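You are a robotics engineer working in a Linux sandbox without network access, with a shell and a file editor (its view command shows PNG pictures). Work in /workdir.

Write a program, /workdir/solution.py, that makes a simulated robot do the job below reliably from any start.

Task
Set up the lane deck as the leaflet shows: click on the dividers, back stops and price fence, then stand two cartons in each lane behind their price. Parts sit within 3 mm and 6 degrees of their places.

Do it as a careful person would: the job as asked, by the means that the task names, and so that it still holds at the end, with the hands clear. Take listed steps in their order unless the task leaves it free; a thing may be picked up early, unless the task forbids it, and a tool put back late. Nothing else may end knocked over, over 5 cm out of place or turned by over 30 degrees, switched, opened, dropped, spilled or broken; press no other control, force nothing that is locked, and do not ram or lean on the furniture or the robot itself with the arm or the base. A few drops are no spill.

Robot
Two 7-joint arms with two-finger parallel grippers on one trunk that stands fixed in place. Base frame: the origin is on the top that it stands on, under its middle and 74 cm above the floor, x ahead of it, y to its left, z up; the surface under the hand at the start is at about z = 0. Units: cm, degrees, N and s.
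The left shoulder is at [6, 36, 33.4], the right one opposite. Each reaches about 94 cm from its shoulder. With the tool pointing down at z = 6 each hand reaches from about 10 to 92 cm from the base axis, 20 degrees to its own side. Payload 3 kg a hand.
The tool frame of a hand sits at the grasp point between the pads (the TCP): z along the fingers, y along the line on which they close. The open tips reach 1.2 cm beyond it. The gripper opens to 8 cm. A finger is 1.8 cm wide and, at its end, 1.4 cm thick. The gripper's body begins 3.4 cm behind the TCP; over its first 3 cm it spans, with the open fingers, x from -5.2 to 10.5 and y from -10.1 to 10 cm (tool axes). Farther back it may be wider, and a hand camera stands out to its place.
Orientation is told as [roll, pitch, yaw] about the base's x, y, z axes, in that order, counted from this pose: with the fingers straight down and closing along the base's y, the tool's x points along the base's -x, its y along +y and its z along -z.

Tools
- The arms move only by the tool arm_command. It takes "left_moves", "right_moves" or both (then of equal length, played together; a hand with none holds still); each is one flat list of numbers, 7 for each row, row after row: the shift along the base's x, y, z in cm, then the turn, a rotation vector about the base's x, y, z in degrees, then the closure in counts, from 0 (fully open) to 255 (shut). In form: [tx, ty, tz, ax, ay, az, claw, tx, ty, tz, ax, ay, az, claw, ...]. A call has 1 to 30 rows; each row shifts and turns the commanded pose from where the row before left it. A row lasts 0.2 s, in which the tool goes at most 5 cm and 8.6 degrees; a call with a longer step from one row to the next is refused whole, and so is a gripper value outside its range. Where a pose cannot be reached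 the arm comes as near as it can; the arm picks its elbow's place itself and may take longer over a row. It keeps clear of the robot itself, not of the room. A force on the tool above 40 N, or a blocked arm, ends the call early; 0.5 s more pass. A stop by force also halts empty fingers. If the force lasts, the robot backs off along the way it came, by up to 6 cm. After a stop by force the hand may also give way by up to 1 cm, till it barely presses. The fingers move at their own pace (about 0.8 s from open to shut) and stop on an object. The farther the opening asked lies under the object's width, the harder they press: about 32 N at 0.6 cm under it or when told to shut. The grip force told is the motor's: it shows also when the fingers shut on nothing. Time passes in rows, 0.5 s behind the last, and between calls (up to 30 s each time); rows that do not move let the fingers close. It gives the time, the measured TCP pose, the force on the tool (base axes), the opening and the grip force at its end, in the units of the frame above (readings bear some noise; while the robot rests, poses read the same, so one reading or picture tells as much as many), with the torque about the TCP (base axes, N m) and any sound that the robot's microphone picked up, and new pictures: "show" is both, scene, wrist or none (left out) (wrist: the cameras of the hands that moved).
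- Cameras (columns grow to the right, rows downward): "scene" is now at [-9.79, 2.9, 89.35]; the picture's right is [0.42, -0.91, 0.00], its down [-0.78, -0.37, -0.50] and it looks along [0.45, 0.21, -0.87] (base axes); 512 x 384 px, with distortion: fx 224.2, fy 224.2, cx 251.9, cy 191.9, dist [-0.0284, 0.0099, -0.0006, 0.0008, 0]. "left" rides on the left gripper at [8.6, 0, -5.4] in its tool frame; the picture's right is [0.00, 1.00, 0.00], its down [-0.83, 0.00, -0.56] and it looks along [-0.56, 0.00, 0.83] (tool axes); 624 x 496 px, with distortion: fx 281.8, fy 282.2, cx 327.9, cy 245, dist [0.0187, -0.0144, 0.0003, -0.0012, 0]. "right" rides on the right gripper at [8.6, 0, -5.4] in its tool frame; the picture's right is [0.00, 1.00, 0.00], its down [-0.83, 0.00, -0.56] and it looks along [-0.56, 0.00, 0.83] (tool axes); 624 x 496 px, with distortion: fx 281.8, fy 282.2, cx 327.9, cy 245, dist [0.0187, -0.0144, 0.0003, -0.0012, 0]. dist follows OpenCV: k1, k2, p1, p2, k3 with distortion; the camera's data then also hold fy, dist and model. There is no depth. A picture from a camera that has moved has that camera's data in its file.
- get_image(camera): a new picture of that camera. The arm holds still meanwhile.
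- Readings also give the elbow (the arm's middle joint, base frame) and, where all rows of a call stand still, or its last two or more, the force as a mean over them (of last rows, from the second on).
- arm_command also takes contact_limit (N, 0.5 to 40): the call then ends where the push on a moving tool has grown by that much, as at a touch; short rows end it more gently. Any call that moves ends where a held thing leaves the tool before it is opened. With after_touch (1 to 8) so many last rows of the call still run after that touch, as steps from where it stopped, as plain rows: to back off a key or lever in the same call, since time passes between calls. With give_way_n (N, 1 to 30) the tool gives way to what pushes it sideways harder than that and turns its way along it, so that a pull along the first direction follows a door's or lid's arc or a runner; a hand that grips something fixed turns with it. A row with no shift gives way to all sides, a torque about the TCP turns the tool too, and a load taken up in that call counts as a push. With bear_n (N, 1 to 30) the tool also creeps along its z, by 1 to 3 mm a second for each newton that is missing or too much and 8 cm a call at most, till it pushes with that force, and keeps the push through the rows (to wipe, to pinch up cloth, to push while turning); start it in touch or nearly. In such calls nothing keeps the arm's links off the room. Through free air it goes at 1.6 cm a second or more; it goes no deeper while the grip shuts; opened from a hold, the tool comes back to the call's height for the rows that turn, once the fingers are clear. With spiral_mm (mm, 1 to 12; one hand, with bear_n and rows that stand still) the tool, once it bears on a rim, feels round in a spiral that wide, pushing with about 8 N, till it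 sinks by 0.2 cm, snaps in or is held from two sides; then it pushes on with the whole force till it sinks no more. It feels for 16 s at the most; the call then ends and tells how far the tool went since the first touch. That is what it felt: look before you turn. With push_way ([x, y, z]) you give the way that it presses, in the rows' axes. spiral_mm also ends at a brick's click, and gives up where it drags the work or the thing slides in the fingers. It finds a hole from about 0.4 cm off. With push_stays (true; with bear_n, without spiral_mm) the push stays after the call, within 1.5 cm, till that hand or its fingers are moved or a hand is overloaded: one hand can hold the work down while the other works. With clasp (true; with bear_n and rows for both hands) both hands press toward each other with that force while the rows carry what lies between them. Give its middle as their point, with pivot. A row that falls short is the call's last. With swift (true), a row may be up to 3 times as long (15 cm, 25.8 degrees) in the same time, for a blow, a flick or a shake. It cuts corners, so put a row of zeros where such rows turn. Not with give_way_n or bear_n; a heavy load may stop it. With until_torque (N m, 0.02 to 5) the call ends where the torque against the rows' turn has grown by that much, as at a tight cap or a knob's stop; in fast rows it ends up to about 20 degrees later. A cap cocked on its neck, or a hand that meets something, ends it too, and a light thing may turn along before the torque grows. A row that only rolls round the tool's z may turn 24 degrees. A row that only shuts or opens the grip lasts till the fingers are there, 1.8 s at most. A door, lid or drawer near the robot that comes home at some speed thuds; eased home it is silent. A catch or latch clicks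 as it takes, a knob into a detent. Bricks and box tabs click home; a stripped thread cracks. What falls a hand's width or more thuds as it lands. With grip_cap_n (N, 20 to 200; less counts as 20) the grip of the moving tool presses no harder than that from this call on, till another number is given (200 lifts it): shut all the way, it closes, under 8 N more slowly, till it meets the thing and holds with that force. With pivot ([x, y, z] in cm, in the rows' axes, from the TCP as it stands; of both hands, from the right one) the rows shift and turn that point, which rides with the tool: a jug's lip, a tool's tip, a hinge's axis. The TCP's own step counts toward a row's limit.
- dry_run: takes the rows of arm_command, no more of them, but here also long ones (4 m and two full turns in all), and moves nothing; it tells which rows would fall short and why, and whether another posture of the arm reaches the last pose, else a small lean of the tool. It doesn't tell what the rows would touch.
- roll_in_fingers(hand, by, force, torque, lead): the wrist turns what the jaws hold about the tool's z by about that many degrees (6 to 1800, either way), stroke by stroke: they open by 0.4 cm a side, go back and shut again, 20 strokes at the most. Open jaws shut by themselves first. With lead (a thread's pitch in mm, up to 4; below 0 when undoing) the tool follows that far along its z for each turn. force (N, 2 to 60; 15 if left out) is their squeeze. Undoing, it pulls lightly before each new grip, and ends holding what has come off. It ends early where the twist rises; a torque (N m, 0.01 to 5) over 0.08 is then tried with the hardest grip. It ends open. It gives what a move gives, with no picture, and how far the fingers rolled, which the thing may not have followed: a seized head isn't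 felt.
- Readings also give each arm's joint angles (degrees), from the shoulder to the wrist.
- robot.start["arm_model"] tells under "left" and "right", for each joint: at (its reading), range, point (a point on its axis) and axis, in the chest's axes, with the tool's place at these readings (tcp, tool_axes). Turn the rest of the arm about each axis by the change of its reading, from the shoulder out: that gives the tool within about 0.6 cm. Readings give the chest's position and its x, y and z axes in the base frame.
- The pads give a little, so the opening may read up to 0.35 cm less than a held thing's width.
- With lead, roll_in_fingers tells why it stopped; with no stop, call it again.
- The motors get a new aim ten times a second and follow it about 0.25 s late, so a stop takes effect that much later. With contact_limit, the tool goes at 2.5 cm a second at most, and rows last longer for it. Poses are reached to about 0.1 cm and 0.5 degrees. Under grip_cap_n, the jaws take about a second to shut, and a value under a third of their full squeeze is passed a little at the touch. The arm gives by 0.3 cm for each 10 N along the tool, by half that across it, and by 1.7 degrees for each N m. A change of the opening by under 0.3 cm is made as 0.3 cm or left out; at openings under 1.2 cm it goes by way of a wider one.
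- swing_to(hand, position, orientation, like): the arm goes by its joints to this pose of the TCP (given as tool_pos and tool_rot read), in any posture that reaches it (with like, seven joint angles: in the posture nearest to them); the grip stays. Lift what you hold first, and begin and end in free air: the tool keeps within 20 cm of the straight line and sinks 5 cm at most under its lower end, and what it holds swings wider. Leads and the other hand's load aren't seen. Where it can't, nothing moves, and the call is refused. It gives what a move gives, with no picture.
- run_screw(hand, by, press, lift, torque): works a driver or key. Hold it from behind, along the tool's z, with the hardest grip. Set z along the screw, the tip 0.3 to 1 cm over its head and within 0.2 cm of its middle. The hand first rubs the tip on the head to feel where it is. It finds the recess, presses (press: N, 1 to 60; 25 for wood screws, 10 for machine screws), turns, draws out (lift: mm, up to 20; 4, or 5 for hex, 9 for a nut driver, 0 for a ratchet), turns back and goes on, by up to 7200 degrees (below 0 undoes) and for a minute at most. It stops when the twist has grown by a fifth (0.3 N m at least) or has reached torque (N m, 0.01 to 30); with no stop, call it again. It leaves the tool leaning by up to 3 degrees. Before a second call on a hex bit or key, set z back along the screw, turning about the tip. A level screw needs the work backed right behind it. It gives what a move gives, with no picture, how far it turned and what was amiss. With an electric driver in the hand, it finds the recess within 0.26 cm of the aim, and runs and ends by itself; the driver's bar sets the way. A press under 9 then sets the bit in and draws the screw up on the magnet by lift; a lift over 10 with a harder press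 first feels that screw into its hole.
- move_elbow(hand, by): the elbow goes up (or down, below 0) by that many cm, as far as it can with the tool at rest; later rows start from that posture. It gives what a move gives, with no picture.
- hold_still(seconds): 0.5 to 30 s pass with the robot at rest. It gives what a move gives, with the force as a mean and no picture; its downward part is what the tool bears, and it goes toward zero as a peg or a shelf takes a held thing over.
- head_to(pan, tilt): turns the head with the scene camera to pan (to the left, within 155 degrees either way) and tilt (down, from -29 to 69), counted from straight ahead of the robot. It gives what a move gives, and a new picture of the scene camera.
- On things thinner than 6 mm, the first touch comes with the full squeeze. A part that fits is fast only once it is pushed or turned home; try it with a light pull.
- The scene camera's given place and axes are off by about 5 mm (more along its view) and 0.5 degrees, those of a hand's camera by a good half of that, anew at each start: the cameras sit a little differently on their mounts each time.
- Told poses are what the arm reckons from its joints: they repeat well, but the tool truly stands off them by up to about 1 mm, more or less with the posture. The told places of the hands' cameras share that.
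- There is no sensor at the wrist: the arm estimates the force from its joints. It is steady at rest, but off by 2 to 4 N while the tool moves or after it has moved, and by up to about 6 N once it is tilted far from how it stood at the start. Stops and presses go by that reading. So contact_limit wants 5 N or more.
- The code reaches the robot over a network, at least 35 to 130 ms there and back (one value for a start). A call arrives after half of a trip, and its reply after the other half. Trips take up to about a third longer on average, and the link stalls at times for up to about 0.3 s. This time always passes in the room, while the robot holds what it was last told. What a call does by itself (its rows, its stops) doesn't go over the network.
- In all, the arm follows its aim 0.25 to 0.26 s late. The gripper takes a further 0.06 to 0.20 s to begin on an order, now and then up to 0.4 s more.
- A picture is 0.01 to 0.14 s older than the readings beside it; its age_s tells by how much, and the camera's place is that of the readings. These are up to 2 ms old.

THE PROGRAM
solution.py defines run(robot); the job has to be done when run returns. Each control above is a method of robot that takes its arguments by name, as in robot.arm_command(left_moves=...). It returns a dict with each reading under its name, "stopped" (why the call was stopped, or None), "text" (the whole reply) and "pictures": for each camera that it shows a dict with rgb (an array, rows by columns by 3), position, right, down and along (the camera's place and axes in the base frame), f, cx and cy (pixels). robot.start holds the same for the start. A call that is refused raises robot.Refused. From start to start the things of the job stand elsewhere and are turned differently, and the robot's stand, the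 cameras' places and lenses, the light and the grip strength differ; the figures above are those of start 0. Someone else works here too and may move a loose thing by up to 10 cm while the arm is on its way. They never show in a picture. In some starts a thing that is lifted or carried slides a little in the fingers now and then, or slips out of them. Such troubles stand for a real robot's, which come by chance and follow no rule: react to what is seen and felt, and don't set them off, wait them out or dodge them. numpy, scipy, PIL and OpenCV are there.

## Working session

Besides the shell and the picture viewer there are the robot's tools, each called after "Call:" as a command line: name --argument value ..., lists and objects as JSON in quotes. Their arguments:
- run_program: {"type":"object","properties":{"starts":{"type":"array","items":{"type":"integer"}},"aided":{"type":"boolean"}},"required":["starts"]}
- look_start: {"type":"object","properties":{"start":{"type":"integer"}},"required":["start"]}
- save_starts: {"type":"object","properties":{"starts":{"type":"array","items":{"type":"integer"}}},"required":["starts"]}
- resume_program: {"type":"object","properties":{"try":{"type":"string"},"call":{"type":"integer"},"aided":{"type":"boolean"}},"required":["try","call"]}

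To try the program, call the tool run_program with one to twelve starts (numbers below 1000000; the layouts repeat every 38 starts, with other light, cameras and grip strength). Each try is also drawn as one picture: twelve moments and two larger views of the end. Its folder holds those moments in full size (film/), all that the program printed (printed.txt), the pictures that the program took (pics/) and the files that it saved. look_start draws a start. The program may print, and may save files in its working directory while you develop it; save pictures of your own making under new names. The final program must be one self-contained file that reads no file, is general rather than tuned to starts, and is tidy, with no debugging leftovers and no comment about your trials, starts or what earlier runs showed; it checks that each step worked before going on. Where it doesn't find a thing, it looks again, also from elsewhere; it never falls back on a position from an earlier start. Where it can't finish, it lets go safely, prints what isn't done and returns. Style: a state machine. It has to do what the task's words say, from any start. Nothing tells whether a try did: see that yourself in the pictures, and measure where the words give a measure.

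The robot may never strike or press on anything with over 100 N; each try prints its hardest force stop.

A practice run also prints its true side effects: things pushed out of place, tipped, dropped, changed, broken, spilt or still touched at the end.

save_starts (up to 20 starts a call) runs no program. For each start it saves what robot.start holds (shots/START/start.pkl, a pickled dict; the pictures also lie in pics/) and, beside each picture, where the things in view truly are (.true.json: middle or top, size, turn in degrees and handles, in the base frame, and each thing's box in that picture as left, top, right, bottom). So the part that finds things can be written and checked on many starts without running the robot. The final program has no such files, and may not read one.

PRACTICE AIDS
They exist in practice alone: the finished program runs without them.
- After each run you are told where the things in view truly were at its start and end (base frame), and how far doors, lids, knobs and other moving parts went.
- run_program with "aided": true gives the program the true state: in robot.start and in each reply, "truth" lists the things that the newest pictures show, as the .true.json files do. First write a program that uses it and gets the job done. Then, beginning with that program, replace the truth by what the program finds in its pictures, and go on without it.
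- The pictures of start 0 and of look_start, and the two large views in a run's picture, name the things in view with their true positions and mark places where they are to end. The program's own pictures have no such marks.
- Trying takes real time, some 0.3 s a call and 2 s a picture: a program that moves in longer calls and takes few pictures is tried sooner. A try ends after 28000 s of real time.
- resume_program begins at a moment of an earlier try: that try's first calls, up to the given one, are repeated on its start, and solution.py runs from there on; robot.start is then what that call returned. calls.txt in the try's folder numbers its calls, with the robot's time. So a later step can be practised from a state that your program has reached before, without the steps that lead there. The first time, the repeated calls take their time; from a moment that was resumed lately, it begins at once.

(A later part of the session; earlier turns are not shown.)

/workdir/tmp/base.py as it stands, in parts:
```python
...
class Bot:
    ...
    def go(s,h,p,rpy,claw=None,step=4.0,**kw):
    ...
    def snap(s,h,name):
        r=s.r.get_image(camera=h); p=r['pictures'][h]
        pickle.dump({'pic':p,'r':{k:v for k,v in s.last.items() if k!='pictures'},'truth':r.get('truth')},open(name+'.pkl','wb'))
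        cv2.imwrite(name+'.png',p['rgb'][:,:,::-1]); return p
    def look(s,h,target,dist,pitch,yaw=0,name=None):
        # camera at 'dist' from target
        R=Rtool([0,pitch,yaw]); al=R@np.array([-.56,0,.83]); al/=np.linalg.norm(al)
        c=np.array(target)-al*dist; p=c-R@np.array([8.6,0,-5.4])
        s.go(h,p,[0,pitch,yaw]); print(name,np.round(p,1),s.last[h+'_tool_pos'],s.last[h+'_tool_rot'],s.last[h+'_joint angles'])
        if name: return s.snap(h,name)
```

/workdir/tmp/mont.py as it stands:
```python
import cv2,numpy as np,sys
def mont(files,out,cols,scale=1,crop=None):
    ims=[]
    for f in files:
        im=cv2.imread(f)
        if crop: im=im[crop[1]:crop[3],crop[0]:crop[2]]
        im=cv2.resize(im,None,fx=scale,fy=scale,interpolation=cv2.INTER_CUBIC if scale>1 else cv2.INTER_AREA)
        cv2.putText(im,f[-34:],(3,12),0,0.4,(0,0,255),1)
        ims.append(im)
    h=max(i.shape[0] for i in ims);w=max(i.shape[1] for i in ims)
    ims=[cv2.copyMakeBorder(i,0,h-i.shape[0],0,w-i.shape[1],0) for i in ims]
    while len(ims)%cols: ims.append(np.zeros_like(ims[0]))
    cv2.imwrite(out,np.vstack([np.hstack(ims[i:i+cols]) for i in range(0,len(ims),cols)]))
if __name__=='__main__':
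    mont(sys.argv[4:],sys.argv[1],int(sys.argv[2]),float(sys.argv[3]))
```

View /workdir/tmp/m.png

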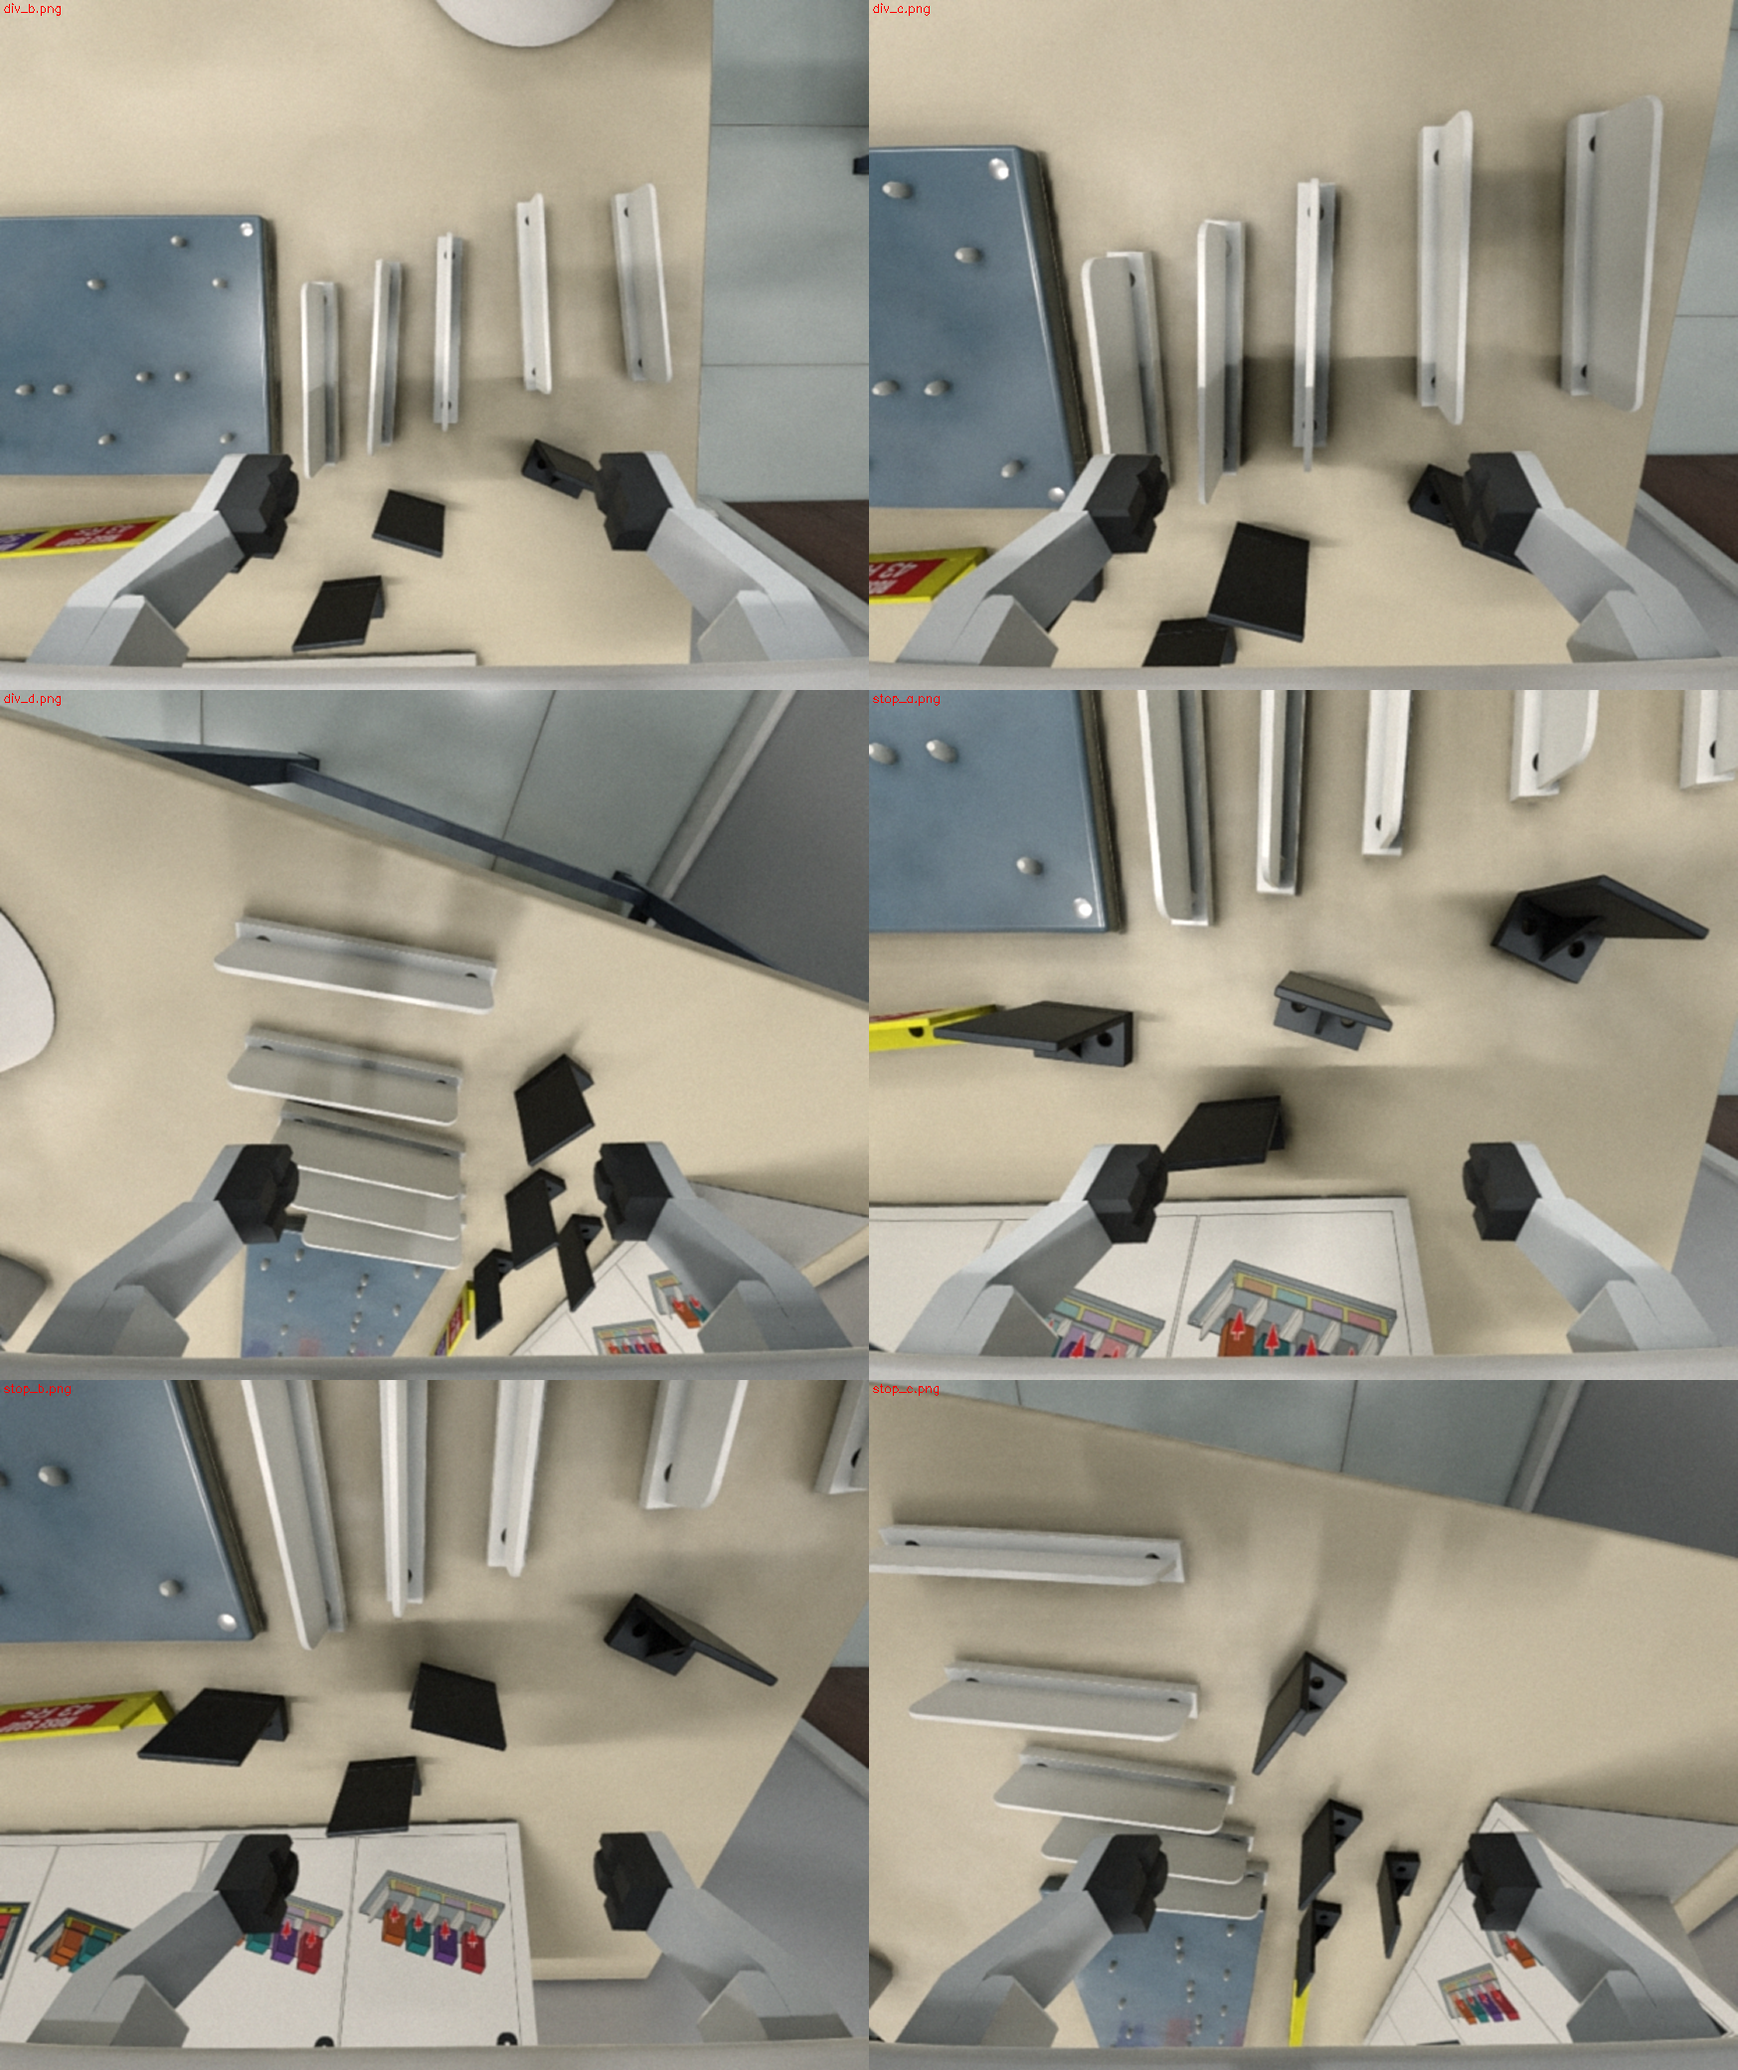

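View /workdir/tmp/m2.png

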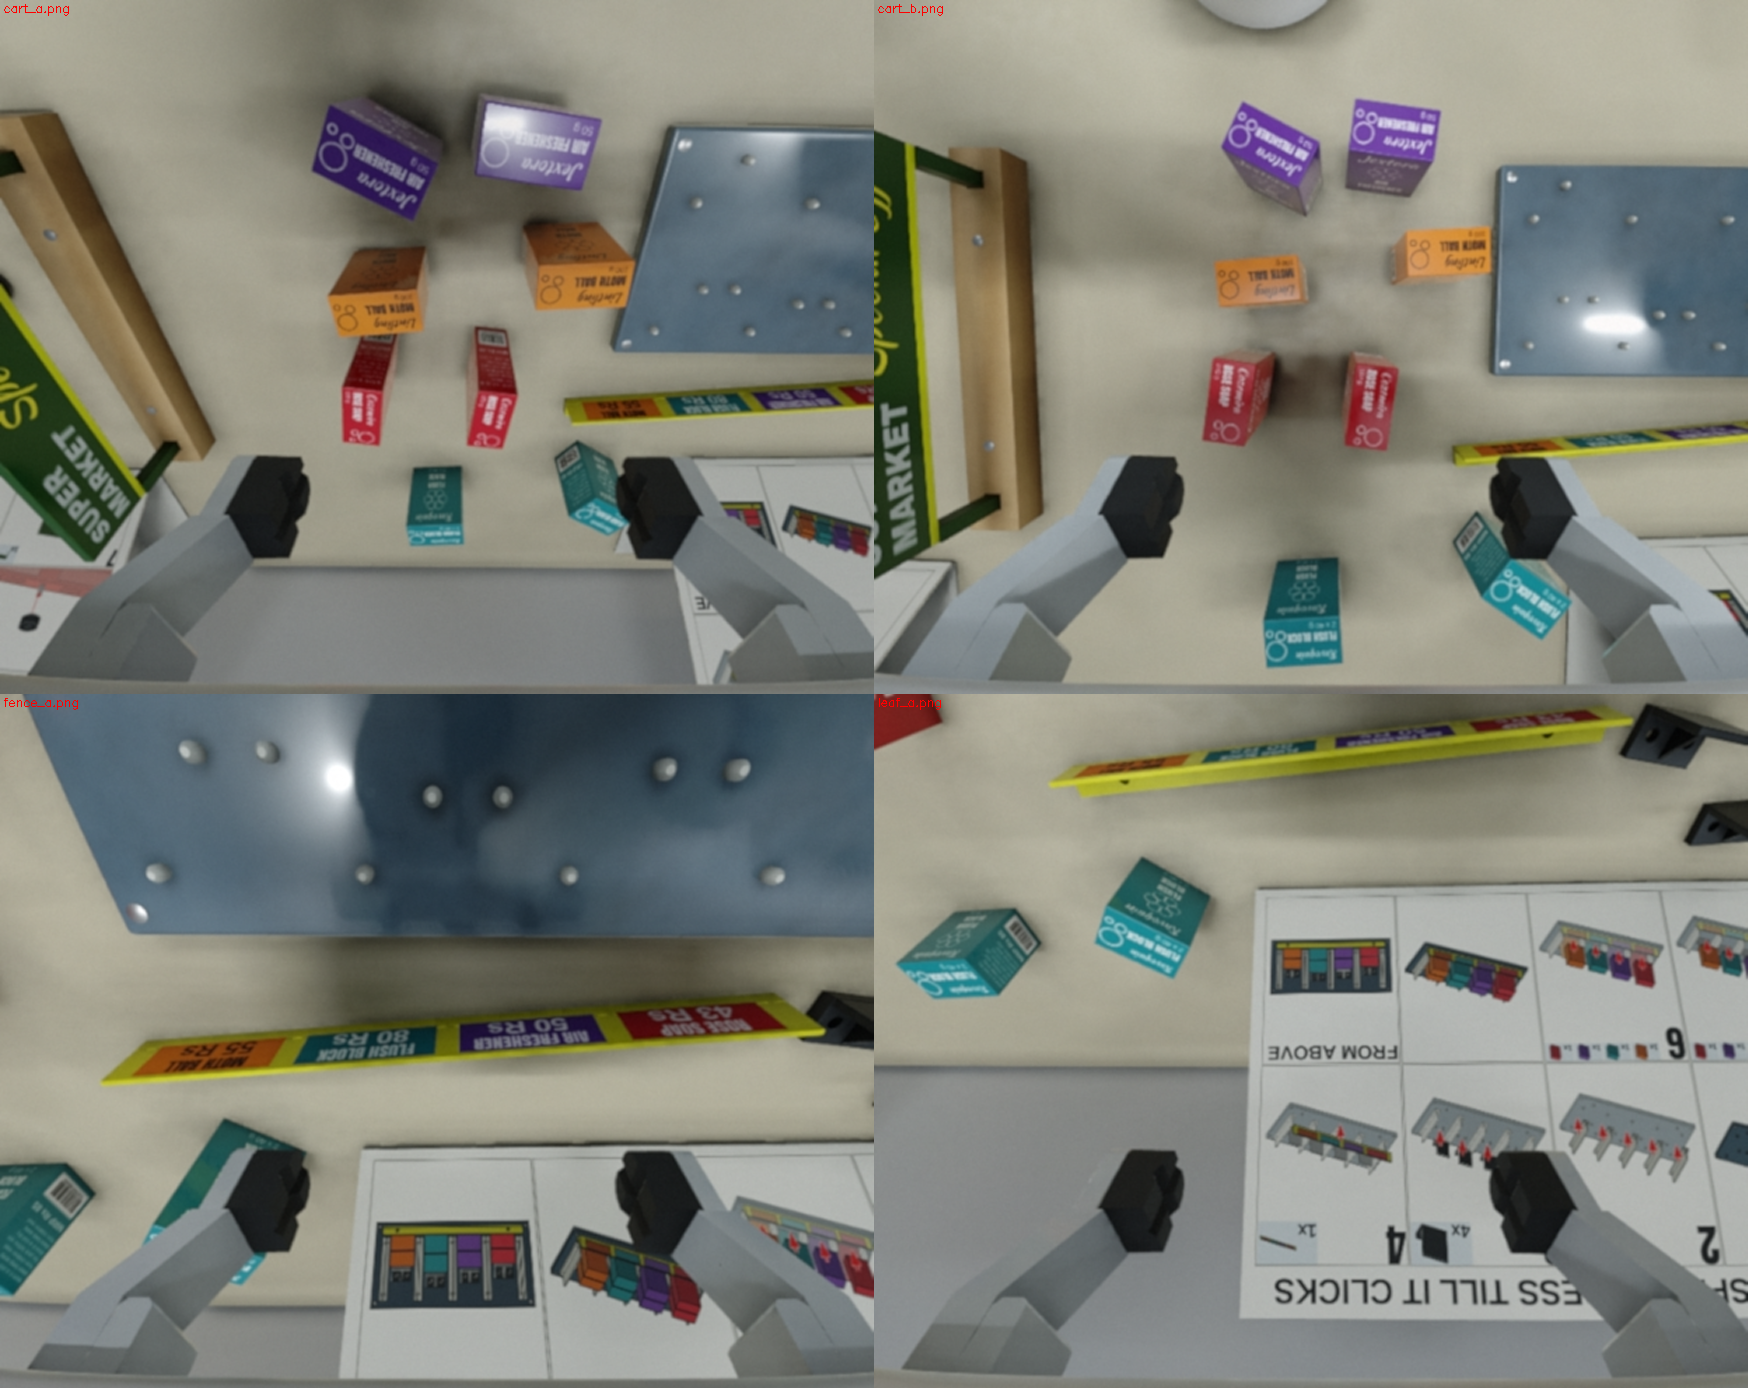

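View /workdir/runs/004_start1/film.png

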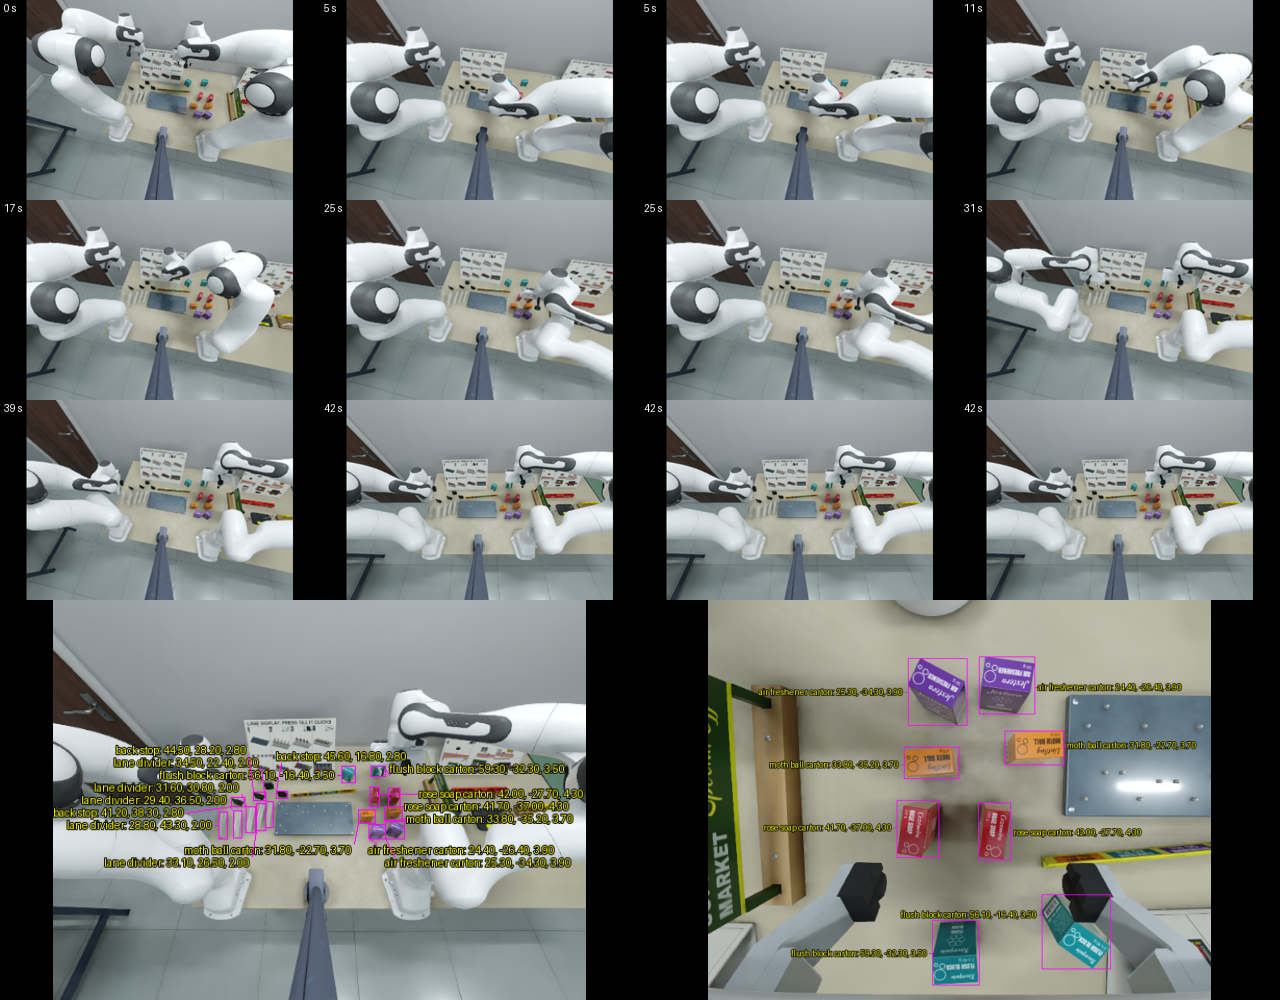

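```bash
cd /workdir; python3 - <<'E'
import json,collections,numpy as np
D=collections.defaultdict(list)
for i in range(40):
    seen={}
    for c in ('scene','left','right'):
        for x in json.load(open(f'shots/{i}/pics/000_{c}.true.json'))['things']:
            seen[(x['name'],tuple(x['centre']))]=x
    for x in seen.values():
        D[x['name']].append(x['centre']+[x['yaw'],x['tilt'],i]+x['size'])
        if x['tilt'] or x['name'] not in ('lane divider','back stop') and 'carton' not in x['name']: print(i,x)
np.set_printoptions(suppress=True,linewidth=200)
for k,v in D.items():
    v=np.array(v); print(k,len(v),v.min(0),v.max(0)); print('  yaws',np.sort(v[:,3]).astype(int)[::max(1,len(v)//40)])
    r=np.hypot(v[:,0]-6,np.abs(v[:,1])-36); print('  r',np.sort(r).round(1)[:12])
E
python3 -c "
import sys; sys.path.insert(0,'tmp')
from mont import mont
mont([f'shots/{i}/pics/000_scene.png' for i in range(12,40)],'tmp/m.png',4,1.3,(100,70,450,290))
"
```

```text
0 {'name': 'back stop', 'centre': [43.5, 48.4, 1.3], 'size': [4.2, 2.6, 5.6], 'yaw': 141.0, 'tilt': 90, 'foot_top_z': [0.0, 2.6], 'box': [623, -3, 659, 64]}
6 {'name': 'price fence', 'centre': [45.9, 12.3, 1.7], 'size': [32.6, 1.6, 3.4], 'yaw': -93.0, 'tilt': 0, 'foot_top_z': [0.0, 3.4], 'box': [283, 100, 590, 133]}
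25 {'name': 'back stop', 'centre': [43.9, 35.8, 1.3], 'size': [4.2, 2.6, 5.6], 'yaw': 20.0, 'tilt': 90, 'foot_top_z': [0.0, 2.6]}
28 {'name': 'back stop', 'centre': [43.6, 45.3, 1.3], 'size': [4.2, 2.6, 5.6], 'yaw': 50.0, 'tilt': 90, 'foot_top_z': [0.0, 2.6]}
35 {'name': 'price fence', 'centre': [46.6, 22.4, 1.7], 'size': [32.6, 1.6, 3.4], 'yaw': -93.0, 'tilt': 0, 'foot_top_z': [0.0, 3.4], 'box': [483, -24, 654, -2]}
38 {'name': 'back stop', 'centre': [43.5, 48.4, 1.3], 'size': [4.2, 2.6, 5.6], 'yaw': 141.0, 'tilt': 90, 'foot_top_z': [0.0, 2.6]}
rose soap carton 80 [  31.3  -44.1    4.3 -173.     0.     0.     5.5    2.8    8.5] [ 55.8  14.7   4.3 169.    0.   39.    5.5   2.8   8.5]
  yaws [-173 -153 -145 -125 -120 -116 -109 -106 -104 -103 -101 -101  -99  -98  -94  -93  -91  -90  -89  -88  -87  -86  -85  -83  -82  -82  -79  -78  -76  -75  -74  -73  -73  -67  -64  -56   -8   -7   69
  143]
  r [28.7 29.  29.6 30.  30.  31.2 33.4 33.6 34.3 35.  35.  35.3]
air freshener carton 80 [   9.3  -41.9    3.9 -129.     0.     0.     5.5    3.2    7.8] [ 32.8   7.9   3.9 135.    0.   39.    5.5   3.2   7.8]
  yaws [-129 -123 -121 -120 -117 -115 -112 -111 -110 -107 -106 -104  -99  -98  -98  -96  -96  -96  -94  -94  -94  -90  -88  -86  -85  -84  -80  -79  -76  -74  -70  -70  -68  -66  -63  -60  -58  -55  -55
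  -49]
  r [14.2 14.7 15.  15.2 15.4 15.7 15.7 15.9 16.  16.1 16.2 16.4]
flush block carton 80 [  37.5  -43.3    3.5 -129.     0.     0.     5.5    3.6    7. ] [61.1  7.4  3.5 75.   0.  39.   5.5  3.6  7. ]
  yaws [-129 -126 -119 -116 -114 -110 -109 -107 -105 -104 -104 -103 -102 -100  -99  -97  -96  -95  -92  -91  -91  -90  -90  -89  -87  -86  -86  -86  -85  -81  -80  -79  -76  -71  -69  -66  -62  -56  -51
    4]
  r [32.3 37.5 38.4 38.6 41.4 41.9 42.2 42.5 42.9 44.  44.4 44.4]
moth ball carton 80 [  20.3  -42.1    3.7 -170.     0.     0.     5.5    3.     7.4] [ 45.8   7.5   3.7 143.    0.   39.    5.5   3.    7.4]
  yaws [-170 -122 -118 -111 -109 -107 -104 -103 -102 -101 -100  -96  -95  -92  -91  -89  -89  -88  -87  -87  -86  -85  -85  -84  -81  -80  -78  -77  -75  -74  -72  -70  -55  -37  -13    9   26   56   82
  133]
  r [17.4 19.7 23.8 24.5 24.7 26.2 26.7 26.9 27.3 27.6 27.7 27.8]
lane divider 194 [  14.8   16.9    2.  -123.     0.     0.     1.6   12.4    4. ] [ 42.8  70.9   2.  -63.    0.   39.    1.6  12.4   4. ]
  yaws [-123 -104 -101 -100  -99  -97  -97  -95  -95  -94  -94  -93  -93  -93  -93  -92  -92  -92  -92  -92  -92  -91  -91  -90  -90  -89  -89  -89  -88  -88  -87  -87  -87  -87  -86  -86  -85  -85  -85
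  -84  -83  -83  -82  -81  -79  -77  -76  -73  -65]
  r [16.6 18.  18.4 18.4 18.9 18.9 18.9 19.4 20.  20.1 20.2 20.3]
back stop 124 [  33.3   16.8    1.3 -128.     0.     0.     4.2    2.6    5.6] [ 62.7  70.5   2.8 141.   90.   39.    4.2   2.6   5.6]
  yaws [-128 -119 -115 -114 -112 -110 -108 -107 -105 -104 -102 -101 -100  -97  -97  -94  -93  -93  -91  -90  -89  -88  -86  -85  -83  -83  -81  -80  -78  -76  -73  -73  -72  -70  -70  -69  -68  -65  -63
  -59   20  141]
  r [29.7 30.8 31.5 31.7 32.8 32.9 33.5 34.3 34.6 34.8 35.3 35.3]
price fence 2 [ 45.9  12.3   1.7 -93.    0.    6.   32.6   1.6   3.4] [ 46.6  22.4   1.7 -93.    0.   35.   32.6   1.6   3.4]
  yaws [-93 -93]
  r [42.8 46.4]
```

View /workdir/tmp/m.png

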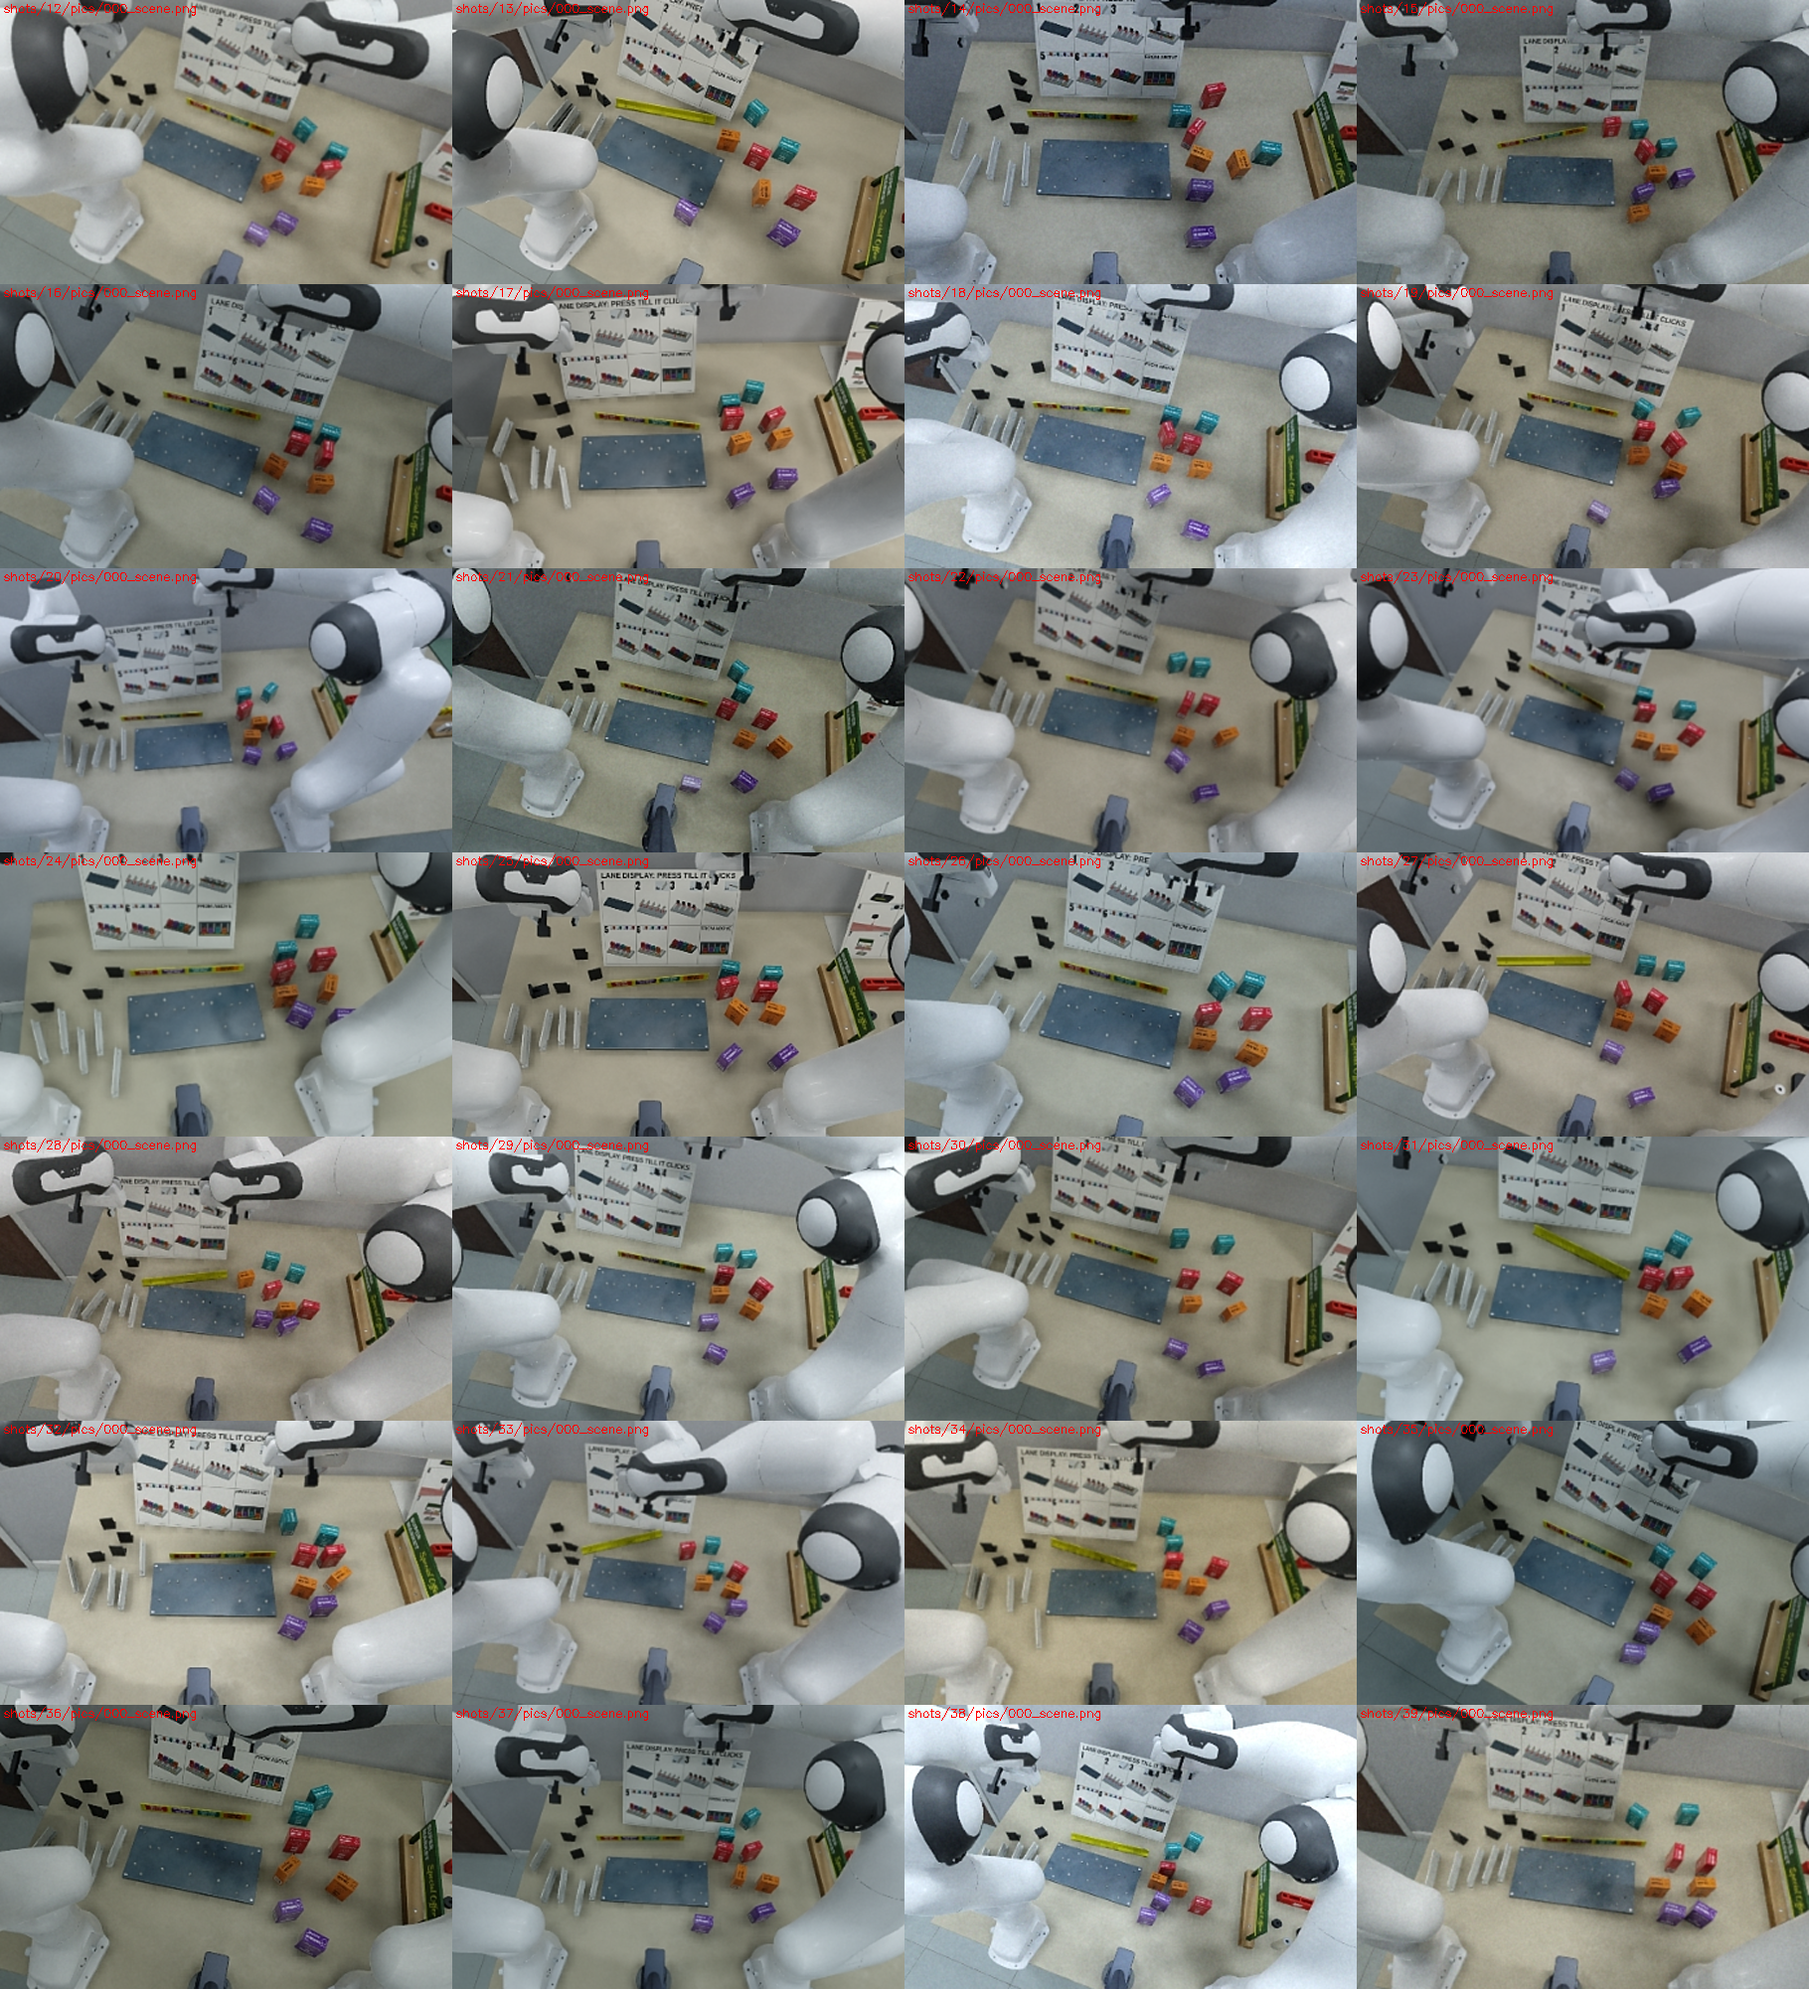

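```bash
cd /workdir; cat tmp/base.py > solution.py; cat >> solution.py <<'E'
def run(robot):
    b=Bot(robot)
    # right hand photographed by the left one
    b.go('left',[40,35,30],[0,0,0])
    b.go('right',[38,-3,22],[0,0,0])
    def side(name,tgt,dist,yaw,pitch):
        b.look('left',tgt,dist,pitch,yaw,name)
        pickle.dump({k:v for k,v in b.last.items() if k!='pictures'},open(name+'_r.pkl','wb'))
    side('hand_a',[38,-3,26],30,-90,-45)
    side('hand_b',[38,-3,24],24,-90,-55)
    b.go('right',[38,-3,22],[0,0,90])
    side('hand_c',[38,-3,24],24,-90,-55)
    side('hand_d',[38,-3,28],34,-90,-50)
    b.go('right',[38,-3,22],[0,0,90],claw=255); b.last=robot.arm_command(right_moves=[0,0,0,0,0,0,255]*4)
    side('hand_e',[38,-3,23],20,-90,-55)
    b.snap('right','shut')
    for c in (0,40,80,120,160,200,230,245,255):
        b.last=robot.arm_command(right_moves=[0,0,0,0,0,0,c]*4); print(c,b.last['right_gripper_width'],b.last['right_grip_force'])
        if c in (80,160): b.snap('right','open%d'%c)
    b.claw['right']=0
    b.go('left',[40,35,30],[0,0,0])
    b.go('right',[45,0,30],[0,0,0])
    b.look('right',[60,6,5],17,-12,0,'leaf_a')
    b.look('right',[60,13,5],17,-12,0,'leaf_b')
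    b.look('right',[60,-9,5],16,-12,0,'leaf_c')
    b.go('right',[35,-3,22],[0,0,0])
    for i,(t,d,p,y) in enumerate([([31,-3,1],25,34,0),([31,-3,1],25,20,60),([31,-3,1],25,20,-60),([31,-3,1],22,0,90),([31,-10,1],16,10,0),([31,5,1],16,10,0),([27,-3,1],13,0,0),([31,-3,1],22,0,-90)]):
        b.look('right',t,d,p,y,'deck_%d'%i)
    print(robot.dry_run(right_moves=[-20,-20,-5,0,0,90,0]))
    print(b.last['text'])
E
```

```text
(no output)
```

Call:
run_program --starts '[1]' --aided true

```text
start 1: the program ran to its end; ended at 67 s after 53 calls; force stops 0; side effects: none; picture: runs/005_start1/film.png
truly, at the start (base frame, cm): rose soap carton middle [42.0, -27.7, 4.3], turned -7.0 degrees; rose soap carton middle [41.7, -37.0, 4.3], turned -8.0 degrees; air freshener carton middle [24.4, -26.4, 3.9], turned -98.0 degrees; air freshener carton middle [25.3, -34.3, 3.9], turned -117.0 degrees; flush block carton middle [56.1, -16.4, 3.5], turned -126.0 degrees; flush block carton middle [59.3, -32.3, 3.5], turned -86.0 degrees; moth ball carton middle [31.8, -22.7, 3.7], turned -87.0 degrees; moth ball carton middle [33.8, -35.2, 3.7], turned -85.0 degrees; lane divider middle [28.8, 43.3, 2.0], turned -83.0 degrees; lane divider middle [29.4, 36.5, 2.0], turned -87.0 degrees; lane divider middle [31.6, 30.8, 2.0], turned -92.0 degrees; lane divider middle [33.1, 26.5, 2.0], turned -94.0 degrees; lane divider middle [34.5, 22.4, 2.0], turned -91.0 degrees; back stop middle [41.2, 38.3, 2.8], turned -114.0 degrees; back stop middle [45.6, 16.8, 2.8], turned -97.0 degrees; back stop middle [44.5, 28.2, 2.8], turned -108.0 degrees
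truly, at the end (base frame, cm): rose soap carton middle [42.0, -27.7, 4.3], turned -7.0 degrees; rose soap carton middle [41.7, -37.0, 4.3], turned -8.0 degrees; air freshener carton middle [24.4, -26.4, 3.9], turned -98.0 degrees; air freshener carton middle [25.3, -34.3, 3.9], turned -117.0 degrees; flush block carton middle [56.1, -16.4, 3.5], turned -126.0 degrees; flush block carton middle [59.3, -32.3, 3.5], turned -86.0 degrees; moth ball carton middle [31.8, -22.7, 3.7], turned -87.0 degrees; moth ball carton middle [33.8, -35.2, 3.7], turned -85.0 degrees; lane divider middle [28.8, 43.3, 2.0], turned -83.0 degrees; lane divider middle [29.4, 36.5, 2.0], turned -87.0 degrees; lane divider middle [31.6, 30.8, 2.0], turned -92.0 degrees; lane divider middle [33.1, 26.5, 2.0], turned -94.0 degrees; lane divider middle [34.5, 22.4, 2.0], turned -91.0 degrees; back stop middle [41.2, 38.3, 2.8], turned -114.0 degrees; back stop middle [45.6, 16.8, 2.8], turned -97.0 degrees; back stop middle [44.5, 28.2, 2.8], turned -108.0 degrees
centre': [25.3, -34.3, 3.9], 'size': [5.5, 3.2, 7.8], 'yaw': -117.0, 'tilt': 0, 'foot_top_z': [0.0, 7.8]}, {'name': 'flush block carton', 'centre': [56.1, -16.4, 3.5], 'size': [5.5, 3.6, 7.0], 'yaw': -126.0, 'tilt': 0, 'foot_top_z': [0.0, 7.0]}, {'name': 'flush block carton', 'centre': [59.3, -32.3, 3.5], 'size': [5.5, 3.6, 7.0], 'yaw': -86.0, 'tilt': 0, 'foot_top_z': [0.0, 7.0]}, {'name': 'moth ball carton', 'centre': [31.8, -22.7, 3.7], 'size': [5.5, 3.0, 7.4], 'yaw': -87.0, 'tilt': 0, 'foot_top_z': [0.0, 7.4]}, {'name': 'moth ball carton', 'centre': [33.8, -35.2, 3.7], 'size': [5.5, 3.0, 7.4], 'yaw': -85.0, 'tilt': 0, 'foot_top_z': [0.0, 7.4]}, {'name': 'lane divider', 'centre': [28.8, 43.3, 2.0], 'size': [1.6, 12.4, 4.0], 'yaw': -83.0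, 'tilt': 0, 'foot_top_z': [0.0, 4.0]}, {'name': 'lane divider', 'centre': [29.4, 36.5, 2.0], 'size': [1.6, 12.4, 4.0], 'yaw': -87.0, 'tilt': 0, 'foot_top_z': [0.0, 4.0]}, {'name': 'lane divider', 'centre': [31.6, 30.8, 2.0], 'size': [1.6, 12.4, 4.0], 'yaw': -92.0, 'tilt': 0, 'foot_top_z': [0.0, 4.0]}, {'name': 'lane divider', 'centre': [33.1, 26.5, 2.0], 'size': [1.6, 12.4, 4.0], 'yaw': -94.0, 'tilt': 0, 'foot_top_z': [0.0, 4.0]}, {'name': 'lane divider', 'centre': [34.5, 22.4, 2.0], 'size': [1.6, 12.4, 4.0], 'yaw': -91.0, 'tilt': 0, 'foot_top_z': [0.0, 4.0]}, {'name': 'back stop', 'centre': [41.2, 38.3, 2.8], 'size': [4.2, 2.6, 5.6], 'yaw': -114.0, 'tilt': 0, 'foot_top_z': [0.0, 5.6]}, {'name': 'back stop', 'centre': [45.6, 16.8, 2.8], 'size': [4.2, 2.6, 5.6], 'yaw': -97.0, 'tilt': 0, 'foot_top_z': [0.0, 5.6]}, {'name': 'back stop', 'centre': [44.5, 28.2, 2.8], 'size': [4.2, 2.6, 5.6], 'yaw': -108.0, 'tilt': 0, 'foot_top_z': [0.0, 5.6]}], 'pictures': {}}
time: 67.2
left_tool_pos: [39.97, 35.05, 29.98]
left_tool_rot: [-0.3, 0.0, 0.0]
left_ft_force: [0.5, 1.1, 0.7]
left_ft_torque: [-0.09, 0.07, -0.02]
left_gripper_width: 7.99
left_grip_force: 0.1
left_joint angles: [-1.5, -35.9, 3.0, 157.6, 2.4, 58.3, -0.4]
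left_elbow: [-5.88, 35.31, 63.79]
right_tool_pos: [31.0, 0.7, 13.94]
right_tool_rot: [0.1, 0.3, -90.4]
right_ft_force: [-1.8, -1.6, -0.3]
right_ft_torque: [-0.1, -0.25, -0.14]
right_gripper_width: 7.99
right_grip_force: 0.0
right_joint angles: [138.1, 21.2, -77.8, 146.2, 38.2, 35.0, 118.9]
right_elbow: [1.61, -21.31, 62.2]
right joints allow a turn about the tool's z of: [10.0, -350.0]
chest position: [-0.0, 0.01, 33.41]
chest axes: [[1.0, 0.0, 0.0001], [0.0, 1.0, 0.0], [-0.0001, 0.0, 1.0]]
head pan, tilt: [10.9, 63.6]
```

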